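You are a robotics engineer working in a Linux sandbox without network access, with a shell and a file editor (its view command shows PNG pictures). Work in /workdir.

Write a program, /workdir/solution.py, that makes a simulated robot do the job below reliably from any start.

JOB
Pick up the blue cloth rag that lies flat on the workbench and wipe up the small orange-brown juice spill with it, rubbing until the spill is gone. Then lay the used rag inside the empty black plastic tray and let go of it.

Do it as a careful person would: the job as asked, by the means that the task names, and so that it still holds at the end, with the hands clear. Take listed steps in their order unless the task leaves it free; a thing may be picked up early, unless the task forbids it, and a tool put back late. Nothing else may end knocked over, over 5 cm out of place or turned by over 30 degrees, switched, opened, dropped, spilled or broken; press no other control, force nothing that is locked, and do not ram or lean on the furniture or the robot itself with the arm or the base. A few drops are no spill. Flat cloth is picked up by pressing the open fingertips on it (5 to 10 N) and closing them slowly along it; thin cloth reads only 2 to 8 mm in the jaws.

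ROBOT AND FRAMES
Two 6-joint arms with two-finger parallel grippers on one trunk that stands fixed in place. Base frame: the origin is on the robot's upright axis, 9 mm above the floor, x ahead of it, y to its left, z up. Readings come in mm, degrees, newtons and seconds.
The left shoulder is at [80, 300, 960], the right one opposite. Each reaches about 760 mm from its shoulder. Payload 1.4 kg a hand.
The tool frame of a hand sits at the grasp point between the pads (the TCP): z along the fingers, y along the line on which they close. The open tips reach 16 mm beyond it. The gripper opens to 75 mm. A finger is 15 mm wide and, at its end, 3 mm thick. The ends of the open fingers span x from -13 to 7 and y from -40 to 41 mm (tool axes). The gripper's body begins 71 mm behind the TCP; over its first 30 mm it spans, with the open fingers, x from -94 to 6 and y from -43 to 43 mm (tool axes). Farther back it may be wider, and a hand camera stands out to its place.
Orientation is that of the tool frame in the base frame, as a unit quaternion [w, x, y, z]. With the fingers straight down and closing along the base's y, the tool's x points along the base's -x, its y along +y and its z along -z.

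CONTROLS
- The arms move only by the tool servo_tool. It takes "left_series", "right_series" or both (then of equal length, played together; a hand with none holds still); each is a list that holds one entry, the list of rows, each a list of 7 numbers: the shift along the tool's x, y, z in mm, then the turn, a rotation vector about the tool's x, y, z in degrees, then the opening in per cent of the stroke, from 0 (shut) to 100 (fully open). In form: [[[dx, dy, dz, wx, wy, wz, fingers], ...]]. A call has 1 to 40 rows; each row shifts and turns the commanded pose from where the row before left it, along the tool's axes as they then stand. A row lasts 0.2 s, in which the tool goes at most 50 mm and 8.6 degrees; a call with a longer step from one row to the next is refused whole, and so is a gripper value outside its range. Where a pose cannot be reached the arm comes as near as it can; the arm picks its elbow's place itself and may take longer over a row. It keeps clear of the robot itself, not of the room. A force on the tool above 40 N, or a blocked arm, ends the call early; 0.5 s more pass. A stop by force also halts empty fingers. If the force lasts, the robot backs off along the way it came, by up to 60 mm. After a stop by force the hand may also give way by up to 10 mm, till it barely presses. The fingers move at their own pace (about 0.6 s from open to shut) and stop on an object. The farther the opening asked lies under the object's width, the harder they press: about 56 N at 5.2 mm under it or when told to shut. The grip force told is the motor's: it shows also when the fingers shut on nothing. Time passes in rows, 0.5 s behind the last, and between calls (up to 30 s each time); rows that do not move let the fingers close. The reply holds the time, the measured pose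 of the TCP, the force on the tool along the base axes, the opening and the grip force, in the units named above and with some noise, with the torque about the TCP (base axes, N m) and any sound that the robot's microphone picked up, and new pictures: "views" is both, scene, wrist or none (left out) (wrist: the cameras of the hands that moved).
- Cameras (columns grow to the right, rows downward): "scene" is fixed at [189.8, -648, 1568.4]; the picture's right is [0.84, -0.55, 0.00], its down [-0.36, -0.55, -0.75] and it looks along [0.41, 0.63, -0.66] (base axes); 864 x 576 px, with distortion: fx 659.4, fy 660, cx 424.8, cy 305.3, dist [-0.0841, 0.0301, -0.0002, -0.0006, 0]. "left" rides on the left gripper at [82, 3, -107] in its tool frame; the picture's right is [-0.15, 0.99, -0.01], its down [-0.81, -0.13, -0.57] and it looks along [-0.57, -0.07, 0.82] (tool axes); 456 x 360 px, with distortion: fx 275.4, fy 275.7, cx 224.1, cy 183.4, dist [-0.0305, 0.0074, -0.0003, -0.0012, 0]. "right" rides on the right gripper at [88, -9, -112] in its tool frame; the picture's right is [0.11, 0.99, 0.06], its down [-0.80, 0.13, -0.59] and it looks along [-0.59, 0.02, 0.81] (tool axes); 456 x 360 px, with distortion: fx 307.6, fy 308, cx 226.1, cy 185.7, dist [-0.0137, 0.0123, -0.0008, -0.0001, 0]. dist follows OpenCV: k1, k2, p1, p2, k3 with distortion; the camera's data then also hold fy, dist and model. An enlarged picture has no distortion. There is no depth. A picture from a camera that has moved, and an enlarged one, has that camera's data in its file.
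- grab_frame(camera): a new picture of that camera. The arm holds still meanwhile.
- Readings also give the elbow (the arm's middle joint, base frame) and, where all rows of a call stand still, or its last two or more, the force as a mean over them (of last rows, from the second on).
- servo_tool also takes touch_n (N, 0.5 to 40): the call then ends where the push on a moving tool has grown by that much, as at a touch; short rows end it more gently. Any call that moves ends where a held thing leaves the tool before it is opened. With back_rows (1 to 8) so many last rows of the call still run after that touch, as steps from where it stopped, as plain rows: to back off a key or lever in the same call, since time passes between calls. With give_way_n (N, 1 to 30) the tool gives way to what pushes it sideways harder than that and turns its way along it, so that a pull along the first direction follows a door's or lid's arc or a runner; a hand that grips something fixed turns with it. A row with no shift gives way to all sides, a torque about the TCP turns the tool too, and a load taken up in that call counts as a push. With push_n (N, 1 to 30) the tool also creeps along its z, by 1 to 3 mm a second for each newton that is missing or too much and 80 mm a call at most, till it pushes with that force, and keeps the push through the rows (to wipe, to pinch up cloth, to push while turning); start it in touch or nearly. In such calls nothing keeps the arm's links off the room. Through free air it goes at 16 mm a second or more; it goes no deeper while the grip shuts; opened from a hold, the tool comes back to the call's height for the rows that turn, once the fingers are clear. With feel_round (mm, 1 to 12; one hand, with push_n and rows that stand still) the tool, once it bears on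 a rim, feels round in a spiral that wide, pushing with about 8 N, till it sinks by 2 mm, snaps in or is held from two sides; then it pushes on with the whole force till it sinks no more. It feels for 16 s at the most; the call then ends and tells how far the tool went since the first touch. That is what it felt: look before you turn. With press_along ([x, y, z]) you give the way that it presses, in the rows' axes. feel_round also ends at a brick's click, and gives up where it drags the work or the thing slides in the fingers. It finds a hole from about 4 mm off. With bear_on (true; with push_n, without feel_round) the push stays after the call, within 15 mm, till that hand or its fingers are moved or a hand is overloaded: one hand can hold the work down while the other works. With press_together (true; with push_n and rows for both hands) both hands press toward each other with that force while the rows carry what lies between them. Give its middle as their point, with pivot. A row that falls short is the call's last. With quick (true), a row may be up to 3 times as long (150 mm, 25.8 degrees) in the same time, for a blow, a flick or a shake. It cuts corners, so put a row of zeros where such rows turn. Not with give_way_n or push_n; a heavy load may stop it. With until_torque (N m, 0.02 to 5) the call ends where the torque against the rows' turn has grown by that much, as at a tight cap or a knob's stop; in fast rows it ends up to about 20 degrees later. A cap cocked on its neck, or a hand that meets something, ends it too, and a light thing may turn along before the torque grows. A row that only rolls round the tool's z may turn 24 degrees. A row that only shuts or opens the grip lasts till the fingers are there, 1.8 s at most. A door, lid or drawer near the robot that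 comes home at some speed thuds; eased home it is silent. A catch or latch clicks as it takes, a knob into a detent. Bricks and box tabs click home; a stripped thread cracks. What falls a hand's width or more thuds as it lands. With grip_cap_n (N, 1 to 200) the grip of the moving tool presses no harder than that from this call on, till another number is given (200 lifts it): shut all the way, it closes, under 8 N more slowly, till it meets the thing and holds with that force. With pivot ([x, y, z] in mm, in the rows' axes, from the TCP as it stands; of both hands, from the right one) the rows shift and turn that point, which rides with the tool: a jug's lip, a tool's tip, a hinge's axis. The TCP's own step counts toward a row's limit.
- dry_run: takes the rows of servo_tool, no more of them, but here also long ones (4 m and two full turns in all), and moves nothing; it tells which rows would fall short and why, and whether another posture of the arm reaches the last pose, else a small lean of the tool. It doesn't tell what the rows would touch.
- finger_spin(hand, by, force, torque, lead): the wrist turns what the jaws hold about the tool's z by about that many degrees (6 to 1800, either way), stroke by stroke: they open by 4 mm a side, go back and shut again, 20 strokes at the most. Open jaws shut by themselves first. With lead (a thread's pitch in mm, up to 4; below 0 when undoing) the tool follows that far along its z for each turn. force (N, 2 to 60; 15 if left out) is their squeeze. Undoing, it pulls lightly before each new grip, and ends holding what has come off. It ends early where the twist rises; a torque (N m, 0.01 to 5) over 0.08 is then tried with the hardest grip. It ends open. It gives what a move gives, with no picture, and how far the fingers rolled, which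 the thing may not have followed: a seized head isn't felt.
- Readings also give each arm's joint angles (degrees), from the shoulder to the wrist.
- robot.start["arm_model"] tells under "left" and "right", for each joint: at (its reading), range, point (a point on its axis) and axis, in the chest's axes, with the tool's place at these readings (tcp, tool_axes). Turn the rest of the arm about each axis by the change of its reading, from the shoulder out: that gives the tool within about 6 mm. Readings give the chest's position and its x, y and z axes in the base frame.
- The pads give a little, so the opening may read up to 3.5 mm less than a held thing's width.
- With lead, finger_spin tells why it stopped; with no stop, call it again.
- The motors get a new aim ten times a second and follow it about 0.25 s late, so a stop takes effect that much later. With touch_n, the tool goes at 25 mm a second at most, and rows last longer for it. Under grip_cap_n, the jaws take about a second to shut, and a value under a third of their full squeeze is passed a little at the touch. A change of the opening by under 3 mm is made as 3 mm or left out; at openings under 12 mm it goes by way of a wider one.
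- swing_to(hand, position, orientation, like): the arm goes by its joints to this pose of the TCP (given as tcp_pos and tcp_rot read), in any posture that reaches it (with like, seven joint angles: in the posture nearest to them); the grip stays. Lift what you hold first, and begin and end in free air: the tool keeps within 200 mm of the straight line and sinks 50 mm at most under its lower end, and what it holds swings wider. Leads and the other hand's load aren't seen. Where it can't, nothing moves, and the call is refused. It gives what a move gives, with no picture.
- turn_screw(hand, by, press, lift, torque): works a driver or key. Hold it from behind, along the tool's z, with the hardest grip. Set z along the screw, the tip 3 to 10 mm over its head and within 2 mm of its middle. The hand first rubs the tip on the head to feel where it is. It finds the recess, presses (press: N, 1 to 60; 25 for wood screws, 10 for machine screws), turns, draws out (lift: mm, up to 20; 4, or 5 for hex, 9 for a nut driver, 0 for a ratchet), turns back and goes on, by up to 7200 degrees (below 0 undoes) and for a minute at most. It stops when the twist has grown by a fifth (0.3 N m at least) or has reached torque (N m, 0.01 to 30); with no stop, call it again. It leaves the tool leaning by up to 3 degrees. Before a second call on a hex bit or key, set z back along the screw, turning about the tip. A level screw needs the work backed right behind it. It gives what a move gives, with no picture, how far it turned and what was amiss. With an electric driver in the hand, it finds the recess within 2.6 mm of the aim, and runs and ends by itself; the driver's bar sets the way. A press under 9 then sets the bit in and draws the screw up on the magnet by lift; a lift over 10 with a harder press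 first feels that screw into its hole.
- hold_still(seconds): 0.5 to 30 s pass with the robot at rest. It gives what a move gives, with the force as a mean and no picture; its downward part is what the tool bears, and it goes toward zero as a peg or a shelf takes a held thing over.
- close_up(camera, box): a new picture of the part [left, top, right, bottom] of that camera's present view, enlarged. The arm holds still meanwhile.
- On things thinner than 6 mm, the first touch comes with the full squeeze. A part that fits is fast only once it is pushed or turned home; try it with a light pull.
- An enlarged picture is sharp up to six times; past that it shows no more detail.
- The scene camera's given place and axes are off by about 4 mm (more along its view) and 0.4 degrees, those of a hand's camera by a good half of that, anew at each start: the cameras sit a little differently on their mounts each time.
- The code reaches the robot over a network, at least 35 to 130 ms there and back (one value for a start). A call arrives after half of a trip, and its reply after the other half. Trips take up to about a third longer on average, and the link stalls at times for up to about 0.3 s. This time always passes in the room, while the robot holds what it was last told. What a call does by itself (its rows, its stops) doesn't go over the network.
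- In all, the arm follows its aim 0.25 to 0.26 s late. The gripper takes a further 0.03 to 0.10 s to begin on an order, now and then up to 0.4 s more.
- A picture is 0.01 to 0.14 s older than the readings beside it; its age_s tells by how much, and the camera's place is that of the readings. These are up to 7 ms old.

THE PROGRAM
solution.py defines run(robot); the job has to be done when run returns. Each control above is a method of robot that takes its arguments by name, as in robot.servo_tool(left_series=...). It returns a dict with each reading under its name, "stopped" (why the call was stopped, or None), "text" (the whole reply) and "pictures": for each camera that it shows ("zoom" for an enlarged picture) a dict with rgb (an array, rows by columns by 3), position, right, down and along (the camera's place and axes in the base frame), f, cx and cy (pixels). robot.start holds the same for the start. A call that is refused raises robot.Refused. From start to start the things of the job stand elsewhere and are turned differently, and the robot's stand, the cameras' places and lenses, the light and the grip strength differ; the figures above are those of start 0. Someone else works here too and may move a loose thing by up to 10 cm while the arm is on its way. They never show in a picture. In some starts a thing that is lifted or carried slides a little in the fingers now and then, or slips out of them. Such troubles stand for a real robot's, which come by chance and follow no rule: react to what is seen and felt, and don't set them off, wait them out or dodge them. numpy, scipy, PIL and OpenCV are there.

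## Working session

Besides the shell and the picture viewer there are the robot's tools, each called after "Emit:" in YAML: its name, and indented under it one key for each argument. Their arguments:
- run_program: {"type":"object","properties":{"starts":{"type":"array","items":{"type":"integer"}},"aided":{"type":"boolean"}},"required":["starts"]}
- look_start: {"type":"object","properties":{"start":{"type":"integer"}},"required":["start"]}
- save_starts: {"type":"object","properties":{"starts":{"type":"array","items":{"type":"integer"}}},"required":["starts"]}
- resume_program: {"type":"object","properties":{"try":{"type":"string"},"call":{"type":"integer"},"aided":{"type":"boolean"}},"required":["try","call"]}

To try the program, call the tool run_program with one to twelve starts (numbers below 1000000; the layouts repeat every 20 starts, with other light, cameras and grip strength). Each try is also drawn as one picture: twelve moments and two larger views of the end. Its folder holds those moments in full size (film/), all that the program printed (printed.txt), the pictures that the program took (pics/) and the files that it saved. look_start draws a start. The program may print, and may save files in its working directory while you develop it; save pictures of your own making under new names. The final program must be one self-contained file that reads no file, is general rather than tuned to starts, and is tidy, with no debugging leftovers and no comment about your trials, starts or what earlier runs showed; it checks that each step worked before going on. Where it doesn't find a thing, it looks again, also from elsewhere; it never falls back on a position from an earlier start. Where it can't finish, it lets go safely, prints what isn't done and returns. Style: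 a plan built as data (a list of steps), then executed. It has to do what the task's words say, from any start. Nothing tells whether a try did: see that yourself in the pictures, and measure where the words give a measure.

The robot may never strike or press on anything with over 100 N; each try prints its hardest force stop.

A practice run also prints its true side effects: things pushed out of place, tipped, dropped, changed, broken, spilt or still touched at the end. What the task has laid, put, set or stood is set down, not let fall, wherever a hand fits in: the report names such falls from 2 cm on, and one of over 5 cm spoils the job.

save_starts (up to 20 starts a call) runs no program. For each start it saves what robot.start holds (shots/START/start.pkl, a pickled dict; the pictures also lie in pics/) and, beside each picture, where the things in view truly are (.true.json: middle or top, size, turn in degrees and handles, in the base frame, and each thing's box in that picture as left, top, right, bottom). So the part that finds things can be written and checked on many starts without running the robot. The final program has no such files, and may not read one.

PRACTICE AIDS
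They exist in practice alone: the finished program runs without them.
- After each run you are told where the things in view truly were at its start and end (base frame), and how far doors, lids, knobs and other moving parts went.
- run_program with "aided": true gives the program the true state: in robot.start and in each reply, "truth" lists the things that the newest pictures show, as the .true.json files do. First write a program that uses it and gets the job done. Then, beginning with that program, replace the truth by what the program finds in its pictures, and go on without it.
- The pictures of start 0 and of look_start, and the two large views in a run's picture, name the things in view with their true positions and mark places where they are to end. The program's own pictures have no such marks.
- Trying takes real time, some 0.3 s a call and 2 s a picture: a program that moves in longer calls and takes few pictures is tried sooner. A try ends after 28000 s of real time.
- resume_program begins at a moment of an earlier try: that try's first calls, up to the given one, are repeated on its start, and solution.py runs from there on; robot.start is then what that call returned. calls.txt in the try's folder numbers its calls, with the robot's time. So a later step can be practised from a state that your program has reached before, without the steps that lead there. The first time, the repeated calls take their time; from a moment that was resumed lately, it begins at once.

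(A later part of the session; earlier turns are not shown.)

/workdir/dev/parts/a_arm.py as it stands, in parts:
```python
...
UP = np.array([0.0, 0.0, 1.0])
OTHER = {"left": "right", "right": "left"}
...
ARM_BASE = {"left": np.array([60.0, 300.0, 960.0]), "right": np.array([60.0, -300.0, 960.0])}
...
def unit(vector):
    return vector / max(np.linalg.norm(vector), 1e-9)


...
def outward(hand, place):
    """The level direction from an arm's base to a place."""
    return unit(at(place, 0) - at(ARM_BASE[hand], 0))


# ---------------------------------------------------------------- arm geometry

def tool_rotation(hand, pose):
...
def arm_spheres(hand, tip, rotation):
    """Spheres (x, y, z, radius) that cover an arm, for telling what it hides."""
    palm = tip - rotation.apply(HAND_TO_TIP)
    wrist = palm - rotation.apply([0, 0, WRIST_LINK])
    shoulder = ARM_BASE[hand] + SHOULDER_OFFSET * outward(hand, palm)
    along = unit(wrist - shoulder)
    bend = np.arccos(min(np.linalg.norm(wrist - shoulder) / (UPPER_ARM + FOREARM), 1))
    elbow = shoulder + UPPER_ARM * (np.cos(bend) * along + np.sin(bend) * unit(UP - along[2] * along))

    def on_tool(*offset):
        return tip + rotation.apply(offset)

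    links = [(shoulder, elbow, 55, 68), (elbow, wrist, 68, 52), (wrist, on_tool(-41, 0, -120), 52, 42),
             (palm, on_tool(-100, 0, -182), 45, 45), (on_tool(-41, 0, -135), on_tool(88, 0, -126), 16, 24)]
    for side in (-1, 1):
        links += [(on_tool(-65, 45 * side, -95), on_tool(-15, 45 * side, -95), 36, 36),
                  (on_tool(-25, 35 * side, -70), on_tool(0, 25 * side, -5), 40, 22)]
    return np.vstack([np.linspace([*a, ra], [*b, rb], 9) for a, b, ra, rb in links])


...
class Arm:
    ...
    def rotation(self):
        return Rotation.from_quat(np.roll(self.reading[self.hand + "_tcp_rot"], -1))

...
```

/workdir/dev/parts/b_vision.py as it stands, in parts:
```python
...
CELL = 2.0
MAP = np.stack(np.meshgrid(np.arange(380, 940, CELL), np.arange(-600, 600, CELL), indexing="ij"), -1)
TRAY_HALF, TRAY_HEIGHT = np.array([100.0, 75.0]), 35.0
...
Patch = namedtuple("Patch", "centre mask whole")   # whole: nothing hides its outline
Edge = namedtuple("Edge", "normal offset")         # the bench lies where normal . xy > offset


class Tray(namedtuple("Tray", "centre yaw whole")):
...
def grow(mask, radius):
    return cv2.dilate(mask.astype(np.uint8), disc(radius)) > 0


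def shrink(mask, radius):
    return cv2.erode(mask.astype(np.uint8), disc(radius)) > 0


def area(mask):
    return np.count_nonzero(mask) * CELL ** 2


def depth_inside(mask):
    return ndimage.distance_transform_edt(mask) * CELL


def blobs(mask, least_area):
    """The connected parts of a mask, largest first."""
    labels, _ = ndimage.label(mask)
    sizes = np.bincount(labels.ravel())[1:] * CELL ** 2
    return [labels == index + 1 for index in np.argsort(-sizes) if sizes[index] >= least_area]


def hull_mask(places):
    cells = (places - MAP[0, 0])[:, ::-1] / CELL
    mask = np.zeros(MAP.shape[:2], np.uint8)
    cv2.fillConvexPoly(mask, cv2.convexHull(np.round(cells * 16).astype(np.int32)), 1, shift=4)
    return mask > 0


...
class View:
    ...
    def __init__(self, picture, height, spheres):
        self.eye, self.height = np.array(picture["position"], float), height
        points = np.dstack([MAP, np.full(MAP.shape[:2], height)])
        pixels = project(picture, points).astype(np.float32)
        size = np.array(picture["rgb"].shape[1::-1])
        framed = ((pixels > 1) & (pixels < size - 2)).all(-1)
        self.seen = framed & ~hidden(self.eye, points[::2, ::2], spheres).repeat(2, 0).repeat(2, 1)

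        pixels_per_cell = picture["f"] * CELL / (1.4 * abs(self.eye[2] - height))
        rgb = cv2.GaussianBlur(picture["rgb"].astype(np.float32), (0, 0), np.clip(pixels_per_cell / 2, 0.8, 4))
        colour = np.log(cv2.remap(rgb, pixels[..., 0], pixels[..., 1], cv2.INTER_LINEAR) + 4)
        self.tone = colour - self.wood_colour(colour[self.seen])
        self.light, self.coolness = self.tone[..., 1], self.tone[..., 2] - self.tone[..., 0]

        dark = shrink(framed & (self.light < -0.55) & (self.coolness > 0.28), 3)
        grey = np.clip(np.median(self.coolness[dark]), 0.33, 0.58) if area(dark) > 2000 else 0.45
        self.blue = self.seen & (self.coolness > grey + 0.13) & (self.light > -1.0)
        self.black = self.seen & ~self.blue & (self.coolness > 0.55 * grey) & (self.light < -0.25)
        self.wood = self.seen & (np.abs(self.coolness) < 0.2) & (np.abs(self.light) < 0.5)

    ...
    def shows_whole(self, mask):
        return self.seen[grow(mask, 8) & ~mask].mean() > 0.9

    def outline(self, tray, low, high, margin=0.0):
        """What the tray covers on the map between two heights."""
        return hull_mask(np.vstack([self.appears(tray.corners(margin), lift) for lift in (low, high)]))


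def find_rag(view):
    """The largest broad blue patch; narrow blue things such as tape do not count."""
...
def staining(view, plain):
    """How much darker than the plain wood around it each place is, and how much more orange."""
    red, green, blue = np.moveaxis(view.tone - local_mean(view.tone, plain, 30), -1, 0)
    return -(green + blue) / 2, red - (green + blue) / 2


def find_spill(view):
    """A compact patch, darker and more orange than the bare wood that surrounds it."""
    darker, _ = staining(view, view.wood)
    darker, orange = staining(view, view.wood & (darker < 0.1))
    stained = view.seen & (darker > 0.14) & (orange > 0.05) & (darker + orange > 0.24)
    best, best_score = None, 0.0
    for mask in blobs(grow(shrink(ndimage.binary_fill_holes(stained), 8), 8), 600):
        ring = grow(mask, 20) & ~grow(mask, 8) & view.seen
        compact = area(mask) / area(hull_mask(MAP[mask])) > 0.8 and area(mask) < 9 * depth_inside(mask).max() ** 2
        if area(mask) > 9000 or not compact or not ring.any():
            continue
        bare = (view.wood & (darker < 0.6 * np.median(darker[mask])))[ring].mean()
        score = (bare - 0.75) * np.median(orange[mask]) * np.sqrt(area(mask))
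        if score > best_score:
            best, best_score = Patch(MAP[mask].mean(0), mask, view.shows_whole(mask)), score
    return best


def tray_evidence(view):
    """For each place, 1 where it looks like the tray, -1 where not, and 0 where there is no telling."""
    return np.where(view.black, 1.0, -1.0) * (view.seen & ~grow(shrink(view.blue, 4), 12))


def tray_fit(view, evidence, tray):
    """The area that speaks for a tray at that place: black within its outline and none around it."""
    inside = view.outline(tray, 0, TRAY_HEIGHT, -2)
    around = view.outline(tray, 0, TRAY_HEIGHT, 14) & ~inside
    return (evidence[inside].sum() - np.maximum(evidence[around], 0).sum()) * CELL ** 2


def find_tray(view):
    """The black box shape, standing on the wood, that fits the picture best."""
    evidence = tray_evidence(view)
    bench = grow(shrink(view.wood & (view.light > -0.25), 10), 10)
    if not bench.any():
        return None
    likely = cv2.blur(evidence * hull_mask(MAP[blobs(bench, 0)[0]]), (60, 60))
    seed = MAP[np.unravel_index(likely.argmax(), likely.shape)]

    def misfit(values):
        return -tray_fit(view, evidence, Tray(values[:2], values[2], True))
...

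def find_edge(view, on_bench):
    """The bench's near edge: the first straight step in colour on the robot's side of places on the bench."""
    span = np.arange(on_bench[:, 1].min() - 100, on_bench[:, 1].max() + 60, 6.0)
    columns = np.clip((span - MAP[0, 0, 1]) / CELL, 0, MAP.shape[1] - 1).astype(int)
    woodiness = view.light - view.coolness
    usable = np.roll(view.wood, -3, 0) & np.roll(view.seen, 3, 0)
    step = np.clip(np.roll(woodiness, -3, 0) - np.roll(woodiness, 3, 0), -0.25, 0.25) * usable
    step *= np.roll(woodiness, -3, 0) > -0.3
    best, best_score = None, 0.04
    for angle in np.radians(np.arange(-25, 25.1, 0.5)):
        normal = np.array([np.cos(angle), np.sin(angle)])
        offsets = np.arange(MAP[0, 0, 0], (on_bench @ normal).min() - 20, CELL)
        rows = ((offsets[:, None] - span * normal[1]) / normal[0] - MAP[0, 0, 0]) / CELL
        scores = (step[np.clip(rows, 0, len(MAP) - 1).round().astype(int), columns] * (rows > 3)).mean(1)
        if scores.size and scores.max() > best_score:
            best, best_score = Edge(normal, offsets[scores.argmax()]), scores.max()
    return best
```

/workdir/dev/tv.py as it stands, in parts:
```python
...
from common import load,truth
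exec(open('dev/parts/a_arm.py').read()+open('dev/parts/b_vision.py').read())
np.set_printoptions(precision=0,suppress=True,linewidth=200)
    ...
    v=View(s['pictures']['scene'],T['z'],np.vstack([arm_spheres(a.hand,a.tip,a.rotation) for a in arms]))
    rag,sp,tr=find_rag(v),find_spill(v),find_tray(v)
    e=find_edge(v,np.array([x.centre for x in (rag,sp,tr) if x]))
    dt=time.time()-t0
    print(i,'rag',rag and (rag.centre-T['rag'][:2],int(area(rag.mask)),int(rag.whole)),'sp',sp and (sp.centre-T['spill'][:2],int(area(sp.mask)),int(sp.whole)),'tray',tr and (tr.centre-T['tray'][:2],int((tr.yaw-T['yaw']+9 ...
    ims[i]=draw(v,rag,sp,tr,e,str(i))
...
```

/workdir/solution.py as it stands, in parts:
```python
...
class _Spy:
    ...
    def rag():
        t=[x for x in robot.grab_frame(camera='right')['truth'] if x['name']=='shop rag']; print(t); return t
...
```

View /workdir/dev/m.png

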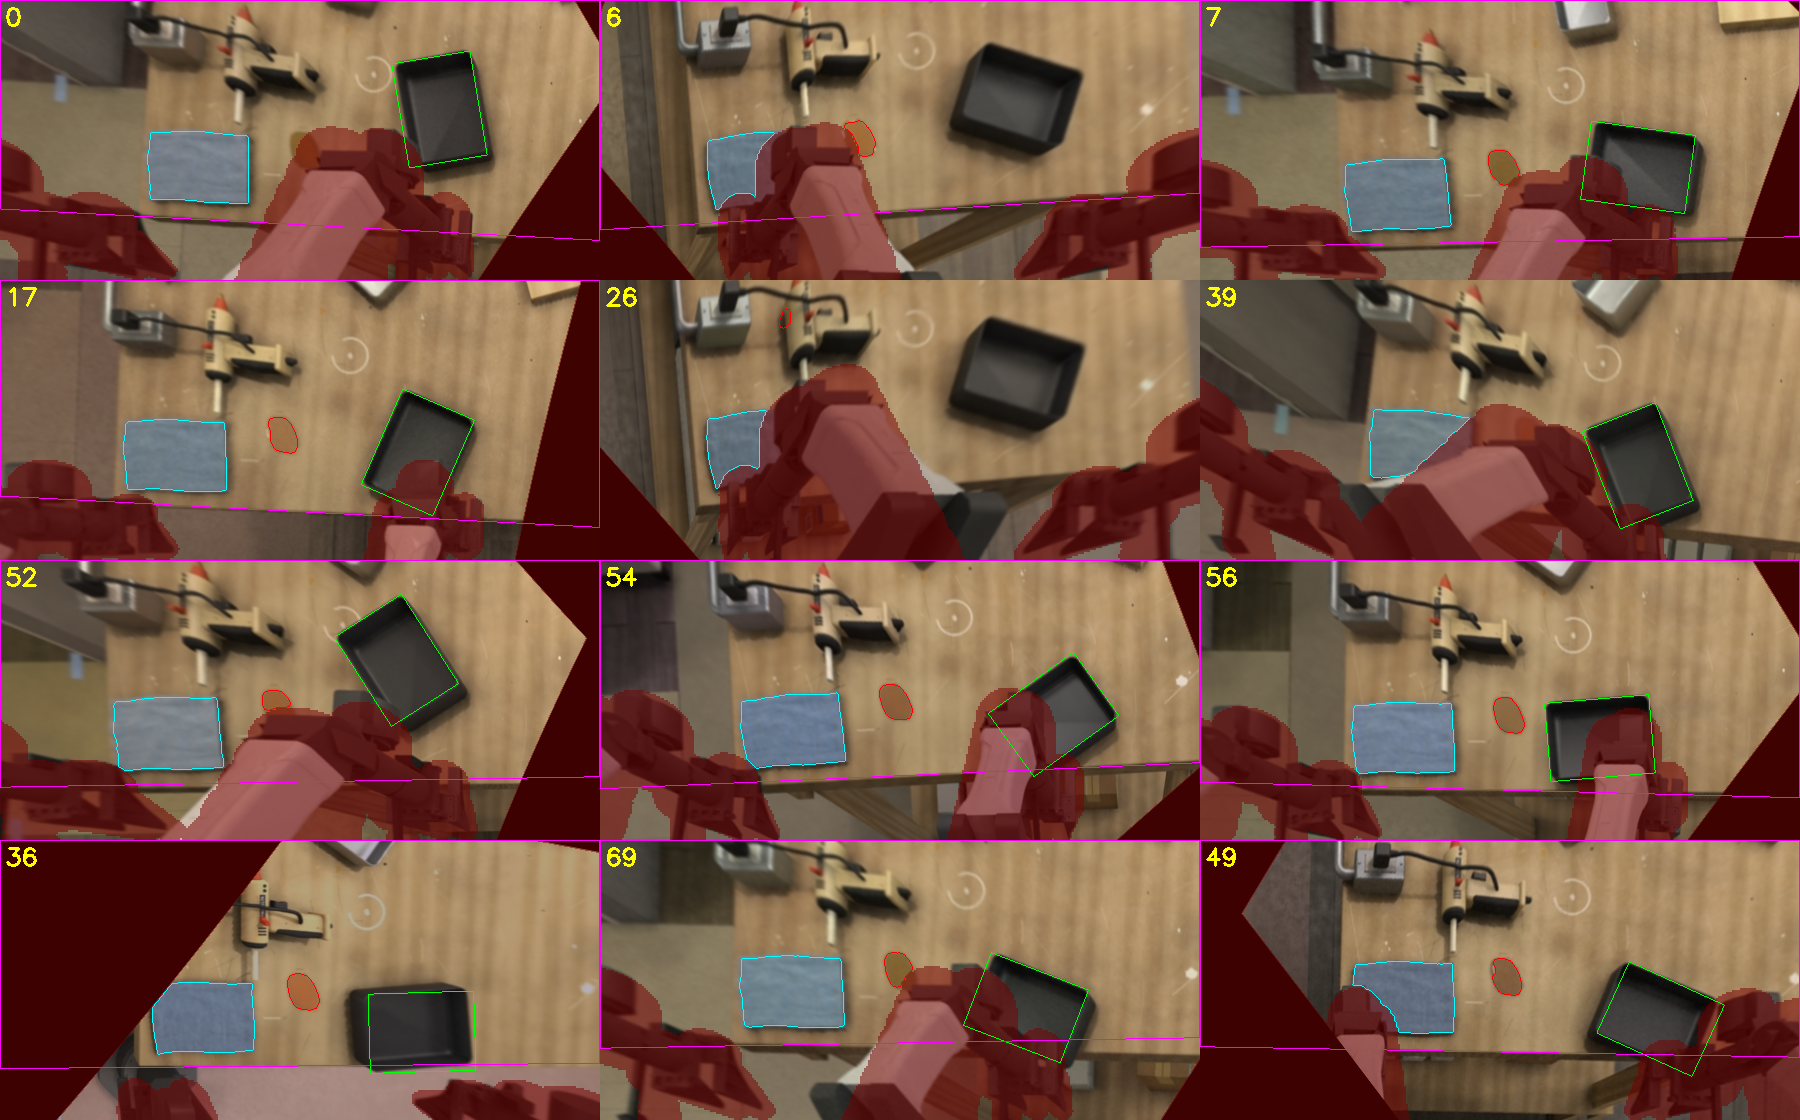

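```bash
cd /workdir && python3 - <<'EOF'
import re
p='dev/parts/a_arm.py'; s=open(p).read()
s=s.replace('''    def on_tool(*offset):''','''    motor = palm + 75 * np.cross(rotation.apply(UP), np.cross(UP, outward(hand, palm)))

    def on_tool(*offset):''').replace("(palm, on_tool(-100, 0, -182), 45, 45)","(palm, motor, 45, 52)")
s=s.replace('''unit(UP - along[2] * along))

    motor''','''unit(UP - along[2] * along))
    motor''')
s=s.replace('''# ---------------------------------------------------------------- arm geometry
''','''def stretch(hand, places):
    """The level distance from an arm's base to places."""
    return np.linalg.norm(places[..., :2] - ARM_BASE[hand][:2], axis=-1)


def nearer_hand(place):
    return min(OTHER, key=lambda hand: stretch(hand, place))


# ---------------------------------------------------------------- arm geometry
''')
open(p,'w').write(s)
p='dev/parts/b_vision.py'; s=open(p).read()
a=s.index('def find_spill'); b=s.index('def find_edge')
s=s[:a]+'''def find_spill(view):
    """A compact patch in reach, darker and more orange than the bare wood that surrounds it."""
    darker, _ = staining(view, view.wood)
    darker, orange = staining(view, view.wood & (darker < 0.1))
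    stained = view.seen & (darker > 0.14) & (orange > 0.05) & (darker + orange > 0.24)
    for mask in blobs(grow(shrink(ndimage.binary_fill_holes(stained), 8), 8), 700):
        centre, ring = MAP[mask].mean(0), grow(mask, 20) & ~grow(mask, 8) & view.seen
        compact = 0.8 * area(hull_mask(MAP[mask])) < area(mask) < min(9 * depth_inside(mask).max() ** 2, 9000)
        bare = view.wood & (darker < 0.6 * np.median(darker[mask]))
        redness = np.median((view.tone[..., 0] - view.light)[mask])
        in_reach = stretch(nearer_hand(centre), centre) < 780
        if compact and in_reach and 0.03 < redness < 0.5 and area(ring & bare) > 0.8 * area(ring):
            return Patch(centre, mask, view.shows_whole(mask))
    return None


def tray_evidence(view, edge):
    """For each place, 1 where it looks like the tray, -1 where not, and 0 where there is no telling."""
    telling = view.seen & ~grow(shrink(view.blue, 4), 12)
    return np.where(view.black, edge.margin(MAP) > 0, -1.0) * telling


def tray_fit(view, evidence, tray):
    """The area that speaks for a tray at that place: black within its outline and none around it."""
    inside = view.outline(tray, 0, TRAY_HEIGHT, -2)
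    around = view.outline(tray, 0, TRAY_HEIGHT, 14) & ~inside
    return (evidence[inside].sum() - np.maximum(evidence[around], 0).sum()) * CELL ** 2


def find_tray(view, edge):
    """The black box shape with wood around it."""
    evidence = tray_evidence(view, edge)
    likely = cv2.blur(evidence, (60, 60)) - 0.7 * cv2.blur(np.maximum(evidence, 0), (160, 160))
    spread = np.vstack([np.zeros(3), np.diag([25.0, 25.0, 20.0])])

    def misfit(values):
        return -tray_fit(view, evidence, Tray(values[:2], values[2], True))

    for _ in range(3):
        seed = MAP[np.unravel_index(likely.argmax(), likely.shape)]
        likely[np.linalg.norm(MAP - seed, axis=-1) < 180] = -np.inf
        fits = [optimize.minimize(misfit, [*seed, yaw], method="Nelder-Mead",
                                  options={"initial_simplex": [*seed, yaw] + spread, "xatol": 0.7, "fatol": 40})
                for yaw in range(0, 180, 30)]
        best = min(fits, key=lambda fit: fit.fun)
        tray = Tray(best.x[:2], best.x[2], True)
        inside = view.outline(tray, 0, TRAY_HEIGHT, -2)
        around = view.outline(tray, 0, TRAY_HEIGHT, 35) & ~grow(inside, 12) & (evidence != 0)
        if -best.fun > max(6000, 0.65 * area(inside & (evidence != 0))) and area(around & view.wood) > 0.6 * area(around):
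            return tray._replace(whole=view.seen[inside].mean() > 0.8)
    return None


'''+s[b:]
s=s.replace('''Edge = namedtuple("Edge", "normal offset")         # the bench lies where normal . xy > offset
''','''

class Edge(namedtuple("Edge", "normal offset")):
    def margin(self, places):
        """How far places lie in from the bench's near edge."""
        return places[..., :2] @ self.normal - self.offset
''')
s=s.replace("span = np.arange(on_bench[:, 1].min() - 100, on_bench[:, 1].max() + 60, 6.0)","span = np.arange(-400.0, 400.0, 6.0)").replace("best, best_score = None, 0.04","best, best_score = None, 0.03")
s=s.replace("columns = np.clip((span - MAP[0, 0, 1]) / CELL, 0, MAP.shape[1] - 1).astype(int)","columns = ((span - MAP[0, 0, 1]) / CELL).astype(int)")
s=s.replace("(on_bench @ normal).min() - 20","on_bench @ normal - 20").replace("the first straight step in colour on the robot's side of places on the bench","the clearest straight step in colour on the robot's side of a place on the bench")
open(p,'w').write(s)
p='dev/tv.py'; s=open(p).read()
s=s.replace("rag,sp,tr=find_rag(v),find_spill(v),find_tray(v)","rag,sp=find_rag(v),find_spill(v)").replace("e=find_edge(v,np.array([x.centre for x in (rag,sp,tr) if x]))","e=find_edge(v,rag.centre); tr=find_tray(v,e or Edge(np.array([1,0]),440))")
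s=s.replace("    print(i,'rag'","    bad=not(rag and sp and tr and e) or np.linalg.norm(sp.centre-T['spill'][:2])>22 or np.linalg.norm(tr.centre-T['tray'][:2])>18 or abs((tr.yaw-T['yaw']+90)%180-90)>5 or abs(e.margin(T['rag'])-100)>18\n    if bad: print(i,'rag'")
open(p,'w').write(s)
EOF
python3 dev/tv.py 0 80 4 6 12 14 26 39 52 59 78 | sed 's/array//g'
```

```text
0 rag (([-5., -5.]), 27772, 1) sp None tray (([-12.,   1.]), 0, 1) edge (101, -2) 0.2s
4 rag (([ -5., -18.]), 28552, 1) sp (([  0., -14.]), 3688, 1) tray None edge (102, -2) 0.3s
6 rag (([-2., 58.]), 11080, 0) sp (([ 4., -9.]), 2732, 0) tray None edge (100, -2) 0.3s
26 rag (([ 1., 58.]), 11200, 0) sp None tray None edge (92, -2) 0.3s
32 rag (([-5.,  3.]), 27740, 1) sp (([-178.,  -23.]), 8064, 0) tray (([-10.,  -3.]), 0, 1) edge (103, -2) 0.2s
33 rag (([10., -2.]), 27528, 1) sp (([16., -1.]), 3396, 1) tray (([ 8., -4.]), 0, 1) edge (81, -2) 0.1s
38 rag (([-8., -9.]), 28428, 1) sp (([-3., -6.]), 3356, 1) tray (([-12., -20.]), 0, 1) edge (104, -2) 0.1s
39 rag (([ 7., 23.]), 18680, 0) sp None tray None edge (41, 19) 0.4s
52 rag (([14., 34.]), 29984, 1) sp (([33., 30.]), 1860, 0) tray (([11., 16.]), 0, 1) edge (86, -3) 0.1s
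53 rag (([-7., -7.]), 27356, 1) sp (([-2., -6.]), 3544, 1) tray (([-17., -13.]), 0, 1) edge (103, -2) 0.1s
59 rag (([-10.,   9.]), 28716, 1) sp (([-5.,  6.]), 3588, 1) tray (([-25.,  -2.]), 0, 1) edge (105, -3) 0.1s
69 rag (([13., 17.]), 28672, 1) sp (([19., 16.]), 2904, 0) tray (([ 6., 11.]), 0, 0) edge (89, -3) 0.1s
78 rag (([-1., -9.]), 27364, 0) sp (([ 7., -5.]), 3584, 1) tray (([-10., -19.]), 1, 1) edge (96, -2) 0.1s
```

View /workdir/dev/m.png

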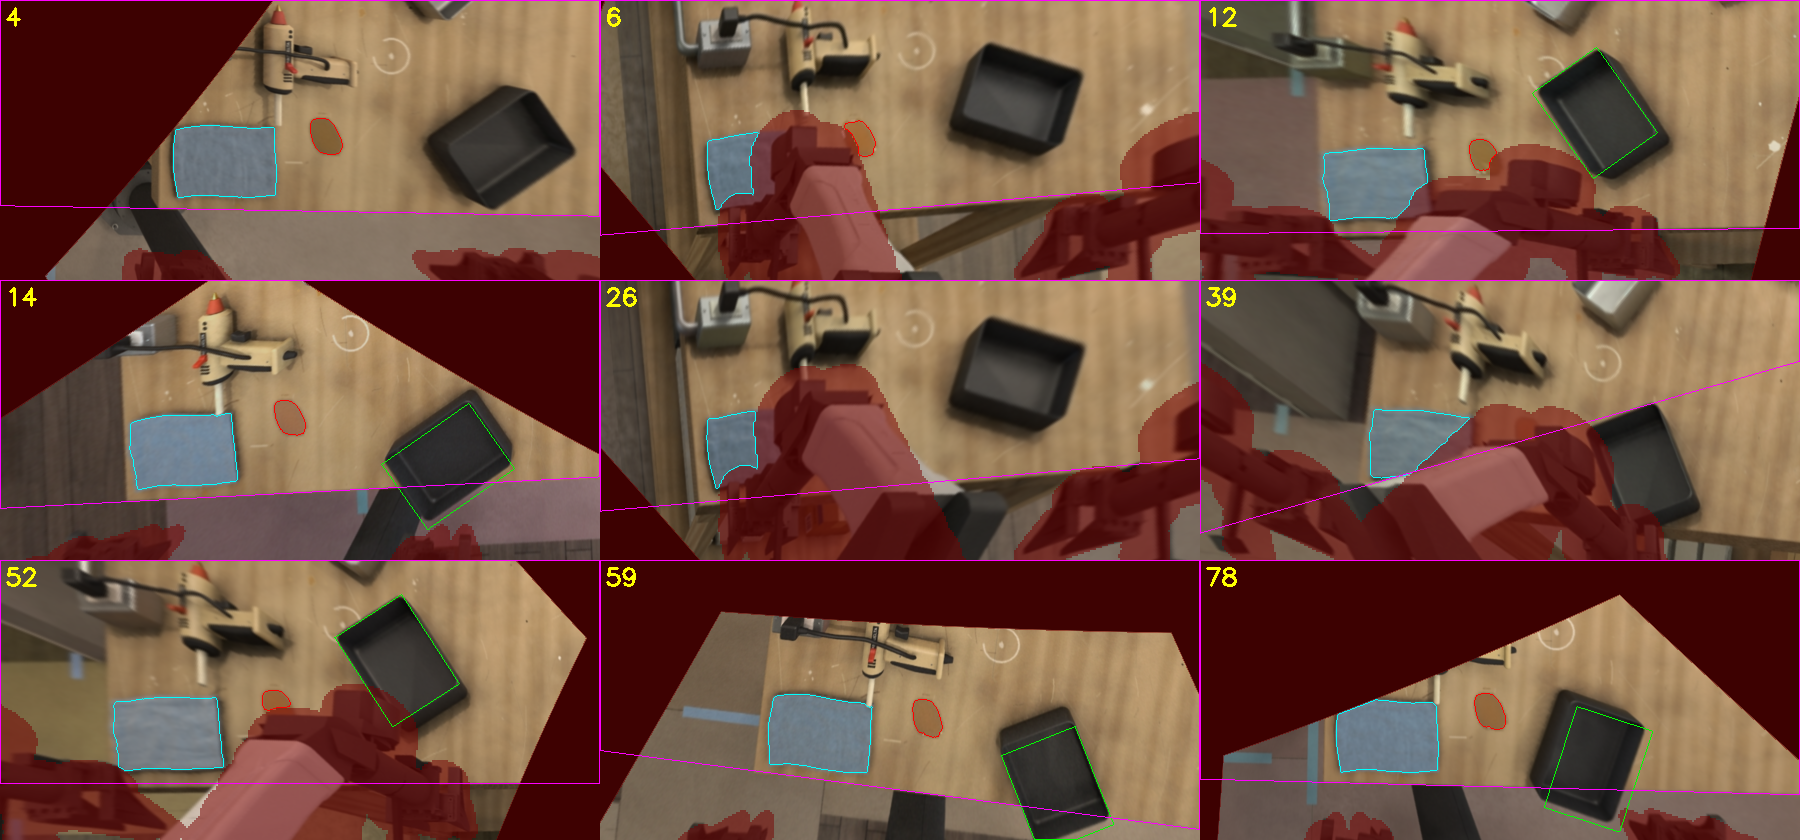

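```bash
cd /workdir && python3 - <<'EOF'
p='dev/parts/b_vision.py'; s=open(p).read()
s=s.replace("self.black = self.seen & ~self.blue & (self.coolness > 0.55 * grey) & (self.light < -0.25)","self.black = self.seen & ~self.blue & (self.light < np.where(self.coolness > 0.55 * grey, -0.25, -0.6))")
s=s.replace('''    return np.where(view.black, edge.margin(MAP) > 0, -1.0) * telling''','''    on_bench = edge.margin(MAP) > 0
    return np.where(view.black & (on_bench | (view.light < -0.55)), on_bench, -1.0) * telling''')
s=s.replace("def find_spill(view):","def find_spill(view, edge):").replace("stained = view.seen & (darker","stained = view.seen & (edge.margin(MAP) > 0) & (darker")
a=s.index('def find_edge')
s=s[:a]+'''def find_edge(view, on_bench):
    """The bench's near edge: the straight line, on the robot's side of a place on the bench,
    along which the bright wood ends most clearly."""
    woodiness = view.light - view.coolness
    bright = view.wood & (woodiness > -0.3)
    step = np.clip(np.roll(woodiness, -3, 0) - np.roll(woodiness, 3, 0), -0.25, 0.25)
    merit = step * (np.roll(bright, -3, 0) & np.roll(view.seen, 3, 0))
    merit -= 0.002 * np.cumsum(bright & (woodiness > -0.12), 0)
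    merit[:4] = 0
    columns = np.flatnonzero(np.abs(MAP[0, :, 1]) < 400)[::3]
    best, best_score = None, 0.03
    for angle in np.radians(np.arange(-25, 25.1, 0.5)):
        normal = np.array([np.cos(angle), np.sin(angle)])
        offsets = np.arange(MAP[0, 0, 0], on_bench @ normal - 20, CELL)
        rows = ((offsets[:, None] - MAP[0, columns, 1] * normal[1]) / normal[0] - MAP[0, 0, 0]) / CELL
        scores = merit[np.clip(rows, 0, len(MAP) - 1).round().astype(int), columns].mean(1)
        if scores.size and scores.max() > best_score:
            best, best_score = Edge(normal, offsets[scores.argmax()]), scores.max()
    return best
'''
open(p,'w').write(s)
p='dev/tv.py'; s=open(p).read()
s=s.replace("rag,sp=find_rag(v),find_spill(v)","rag=find_rag(v)").replace("tr=find_tray(v,e or Edge(np.array([1,0]),440))","E=e or Edge(np.array([1,0]),440); tr=find_tray(v,E); sp=find_spill(v,E)")
s=s.replace("    ims[i]=","    if rag and rag.whole and tr and sp and sp.whole: D.append([*(tr.centre-T['tray'][:2]),*(rag.centre-T['rag'][:2])])\n    ims[i]=").replace("  ims={}","  ims={}; D=[]").replace("  sel=","  print(np.mean(D,0),np.std(D,0),np.abs(D).max(0))\n  sel=")
open(p,'w').write(s)
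EOF
python3 dev/tv.py 0 80 4 6 12 14 26 39 52 59 78 | sed 's/array//g'
```

```text
0 rag (([-5., -5.]), 27772, 1) sp None tray (([-10.,  -2.]), 0, 1) edge (101, -2) 0.2s
21 rag (([-3., -8.]), 26492, 1) sp (([-3., -5.]), 2984, 1) tray (([ 70., 762.]), 64, 1) edge (109, -2) 0.1s
26 rag (([ 1., 58.]), 11200, 0) sp None tray (([ 2., -2.]), 0, 1) edge (92, -2) 0.2s
33 rag (([10., -2.]), 27528, 1) sp (([16., -1.]), 3396, 1) tray (([15.,  2.]), 0, 1) edge (81, -2) 0.1s
38 rag (([-8., -9.]), 28428, 1) sp (([-3., -6.]), 3356, 1) tray (([ 42., 591.]), 18, 0) edge (102, -2) 0.2s
39 rag (([ 7., 23.]), 18680, 0) sp None tray None edge (39, 19) 0.4s
52 rag (([14., 34.]), 29984, 1) sp (([33., 30.]), 1860, 0) tray (([14., 15.]), 0, 1) edge (86, -3) 0.2s
56 rag (([-5., -1.]), 28076, 1) sp (([-4., -2.]), 3472, 1) tray (([280., 694.]), 84, 1) edge (105, -3) 0.1s
69 rag (([13., 17.]), 28672, 1) sp (([19., 16.]), 2904, 0) tray (([ 4., -1.]), 0, 0) edge (87, -3) 0.1s
[ 5. 33. -3.  3.] [ 37. 148.   5.   7.] [280. 762.  14.  18.]
```

```bash
cd /workdir && python3 - <<'EOF'
p='dev/parts/b_vision.py'; s=open(p).read()
old=s[s.index("        inside = view.outline(tray, 0, TRAY_HEIGHT, -2)\n        around = view.outline(tray, 0, TRAY_HEIGHT, 35)"):s.index("            return tray._replace")]
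s=s.replace(old,'''        inside = view.outline(tray, 0, TRAY_HEIGHT, -2)
        around = view.outline(tray, 0, TRAY_HEIGHT, 40) & ~grow(inside, 15) & (evidence != 0) & (edge.margin(MAP) > 0)
        if -best.fun < max(6000, 0.65 * area(inside & (evidence != 0))) or area(around & view.wood) <= 0.7 * area(around):
            continue
        surround = np.median(view.light[around])
        if surround > -0.35 and np.median(view.light[inside & view.black]) < surround - 0.35:
''')
s=s.replace("    return best\n","    global ES; ES=best_score\n    return best\n")
open(p,'w').write(s)
p='dev/tv.py'; s=open(p).read()
s=s.replace("    ims[i]=","    SS.append(round(float(ES),3))\n    ims[i]=").replace("D=[]","D=[]; SS=[]").replace("  sel=","  print(sorted(zip(SS,range(999)))[:12])\n  sel=")
open(p,'w').write(s)
EOF
python3 dev/tv.py 0 80 4 6 12 14 26 39 52 59 78 | sed 's/array//g'; sed -i '/global ES/d' dev/parts/b_vision.py; sed -i '/SS.append/d' dev/tv.py
```

```text
0 rag (([-5., -5.]), 27772, 1) sp None tray (([-10.,  -2.]), 0, 1) edge (101, -2) 0.2s
26 rag (([ 1., 58.]), 11200, 0) sp None tray (([ 2., -2.]), 0, 1) edge (92, -2) 0.2s
33 rag (([10., -2.]), 27528, 1) sp (([16., -1.]), 3396, 1) tray (([15.,  2.]), 0, 1) edge (81, -2) 0.1s
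38 rag (([-8., -9.]), 28428, 1) sp (([-3., -6.]), 3356, 1) tray (([ 42., 591.]), 18, 0) edge (102, -2) 0.2s
39 rag (([ 7., 23.]), 18680, 0) sp None tray None edge (39, 19) 0.4s
52 rag (([14., 34.]), 29984, 1) sp (([33., 30.]), 1860, 0) tray (([14., 15.]), 0, 1) edge (86, -3) 0.2s
56 rag (([-5., -1.]), 28076, 1) sp (([-4., -2.]), 3472, 1) tray (([-34.,  20.]), -89, 0) edge (105, -3) 0.2s
69 rag (([13., 17.]), 28672, 1) sp (([19., 16.]), 2904, 0) tray (([ 4., -1.]), 0, 0) edge (87, -3) 0.1s
[-1. 10. -3.  3.] [ 9. 75.  5.  7.] [ 42. 591.  14.  18.]
[(0.041, 39), (0.054, 12), (0.06, 52), (0.077, 7), (0.081, 67), (0.09, 26), (0.094, 0), (0.095, 69), (0.107, 22), (0.11, 23), (0.113, 49), (0.118, 60)]
```

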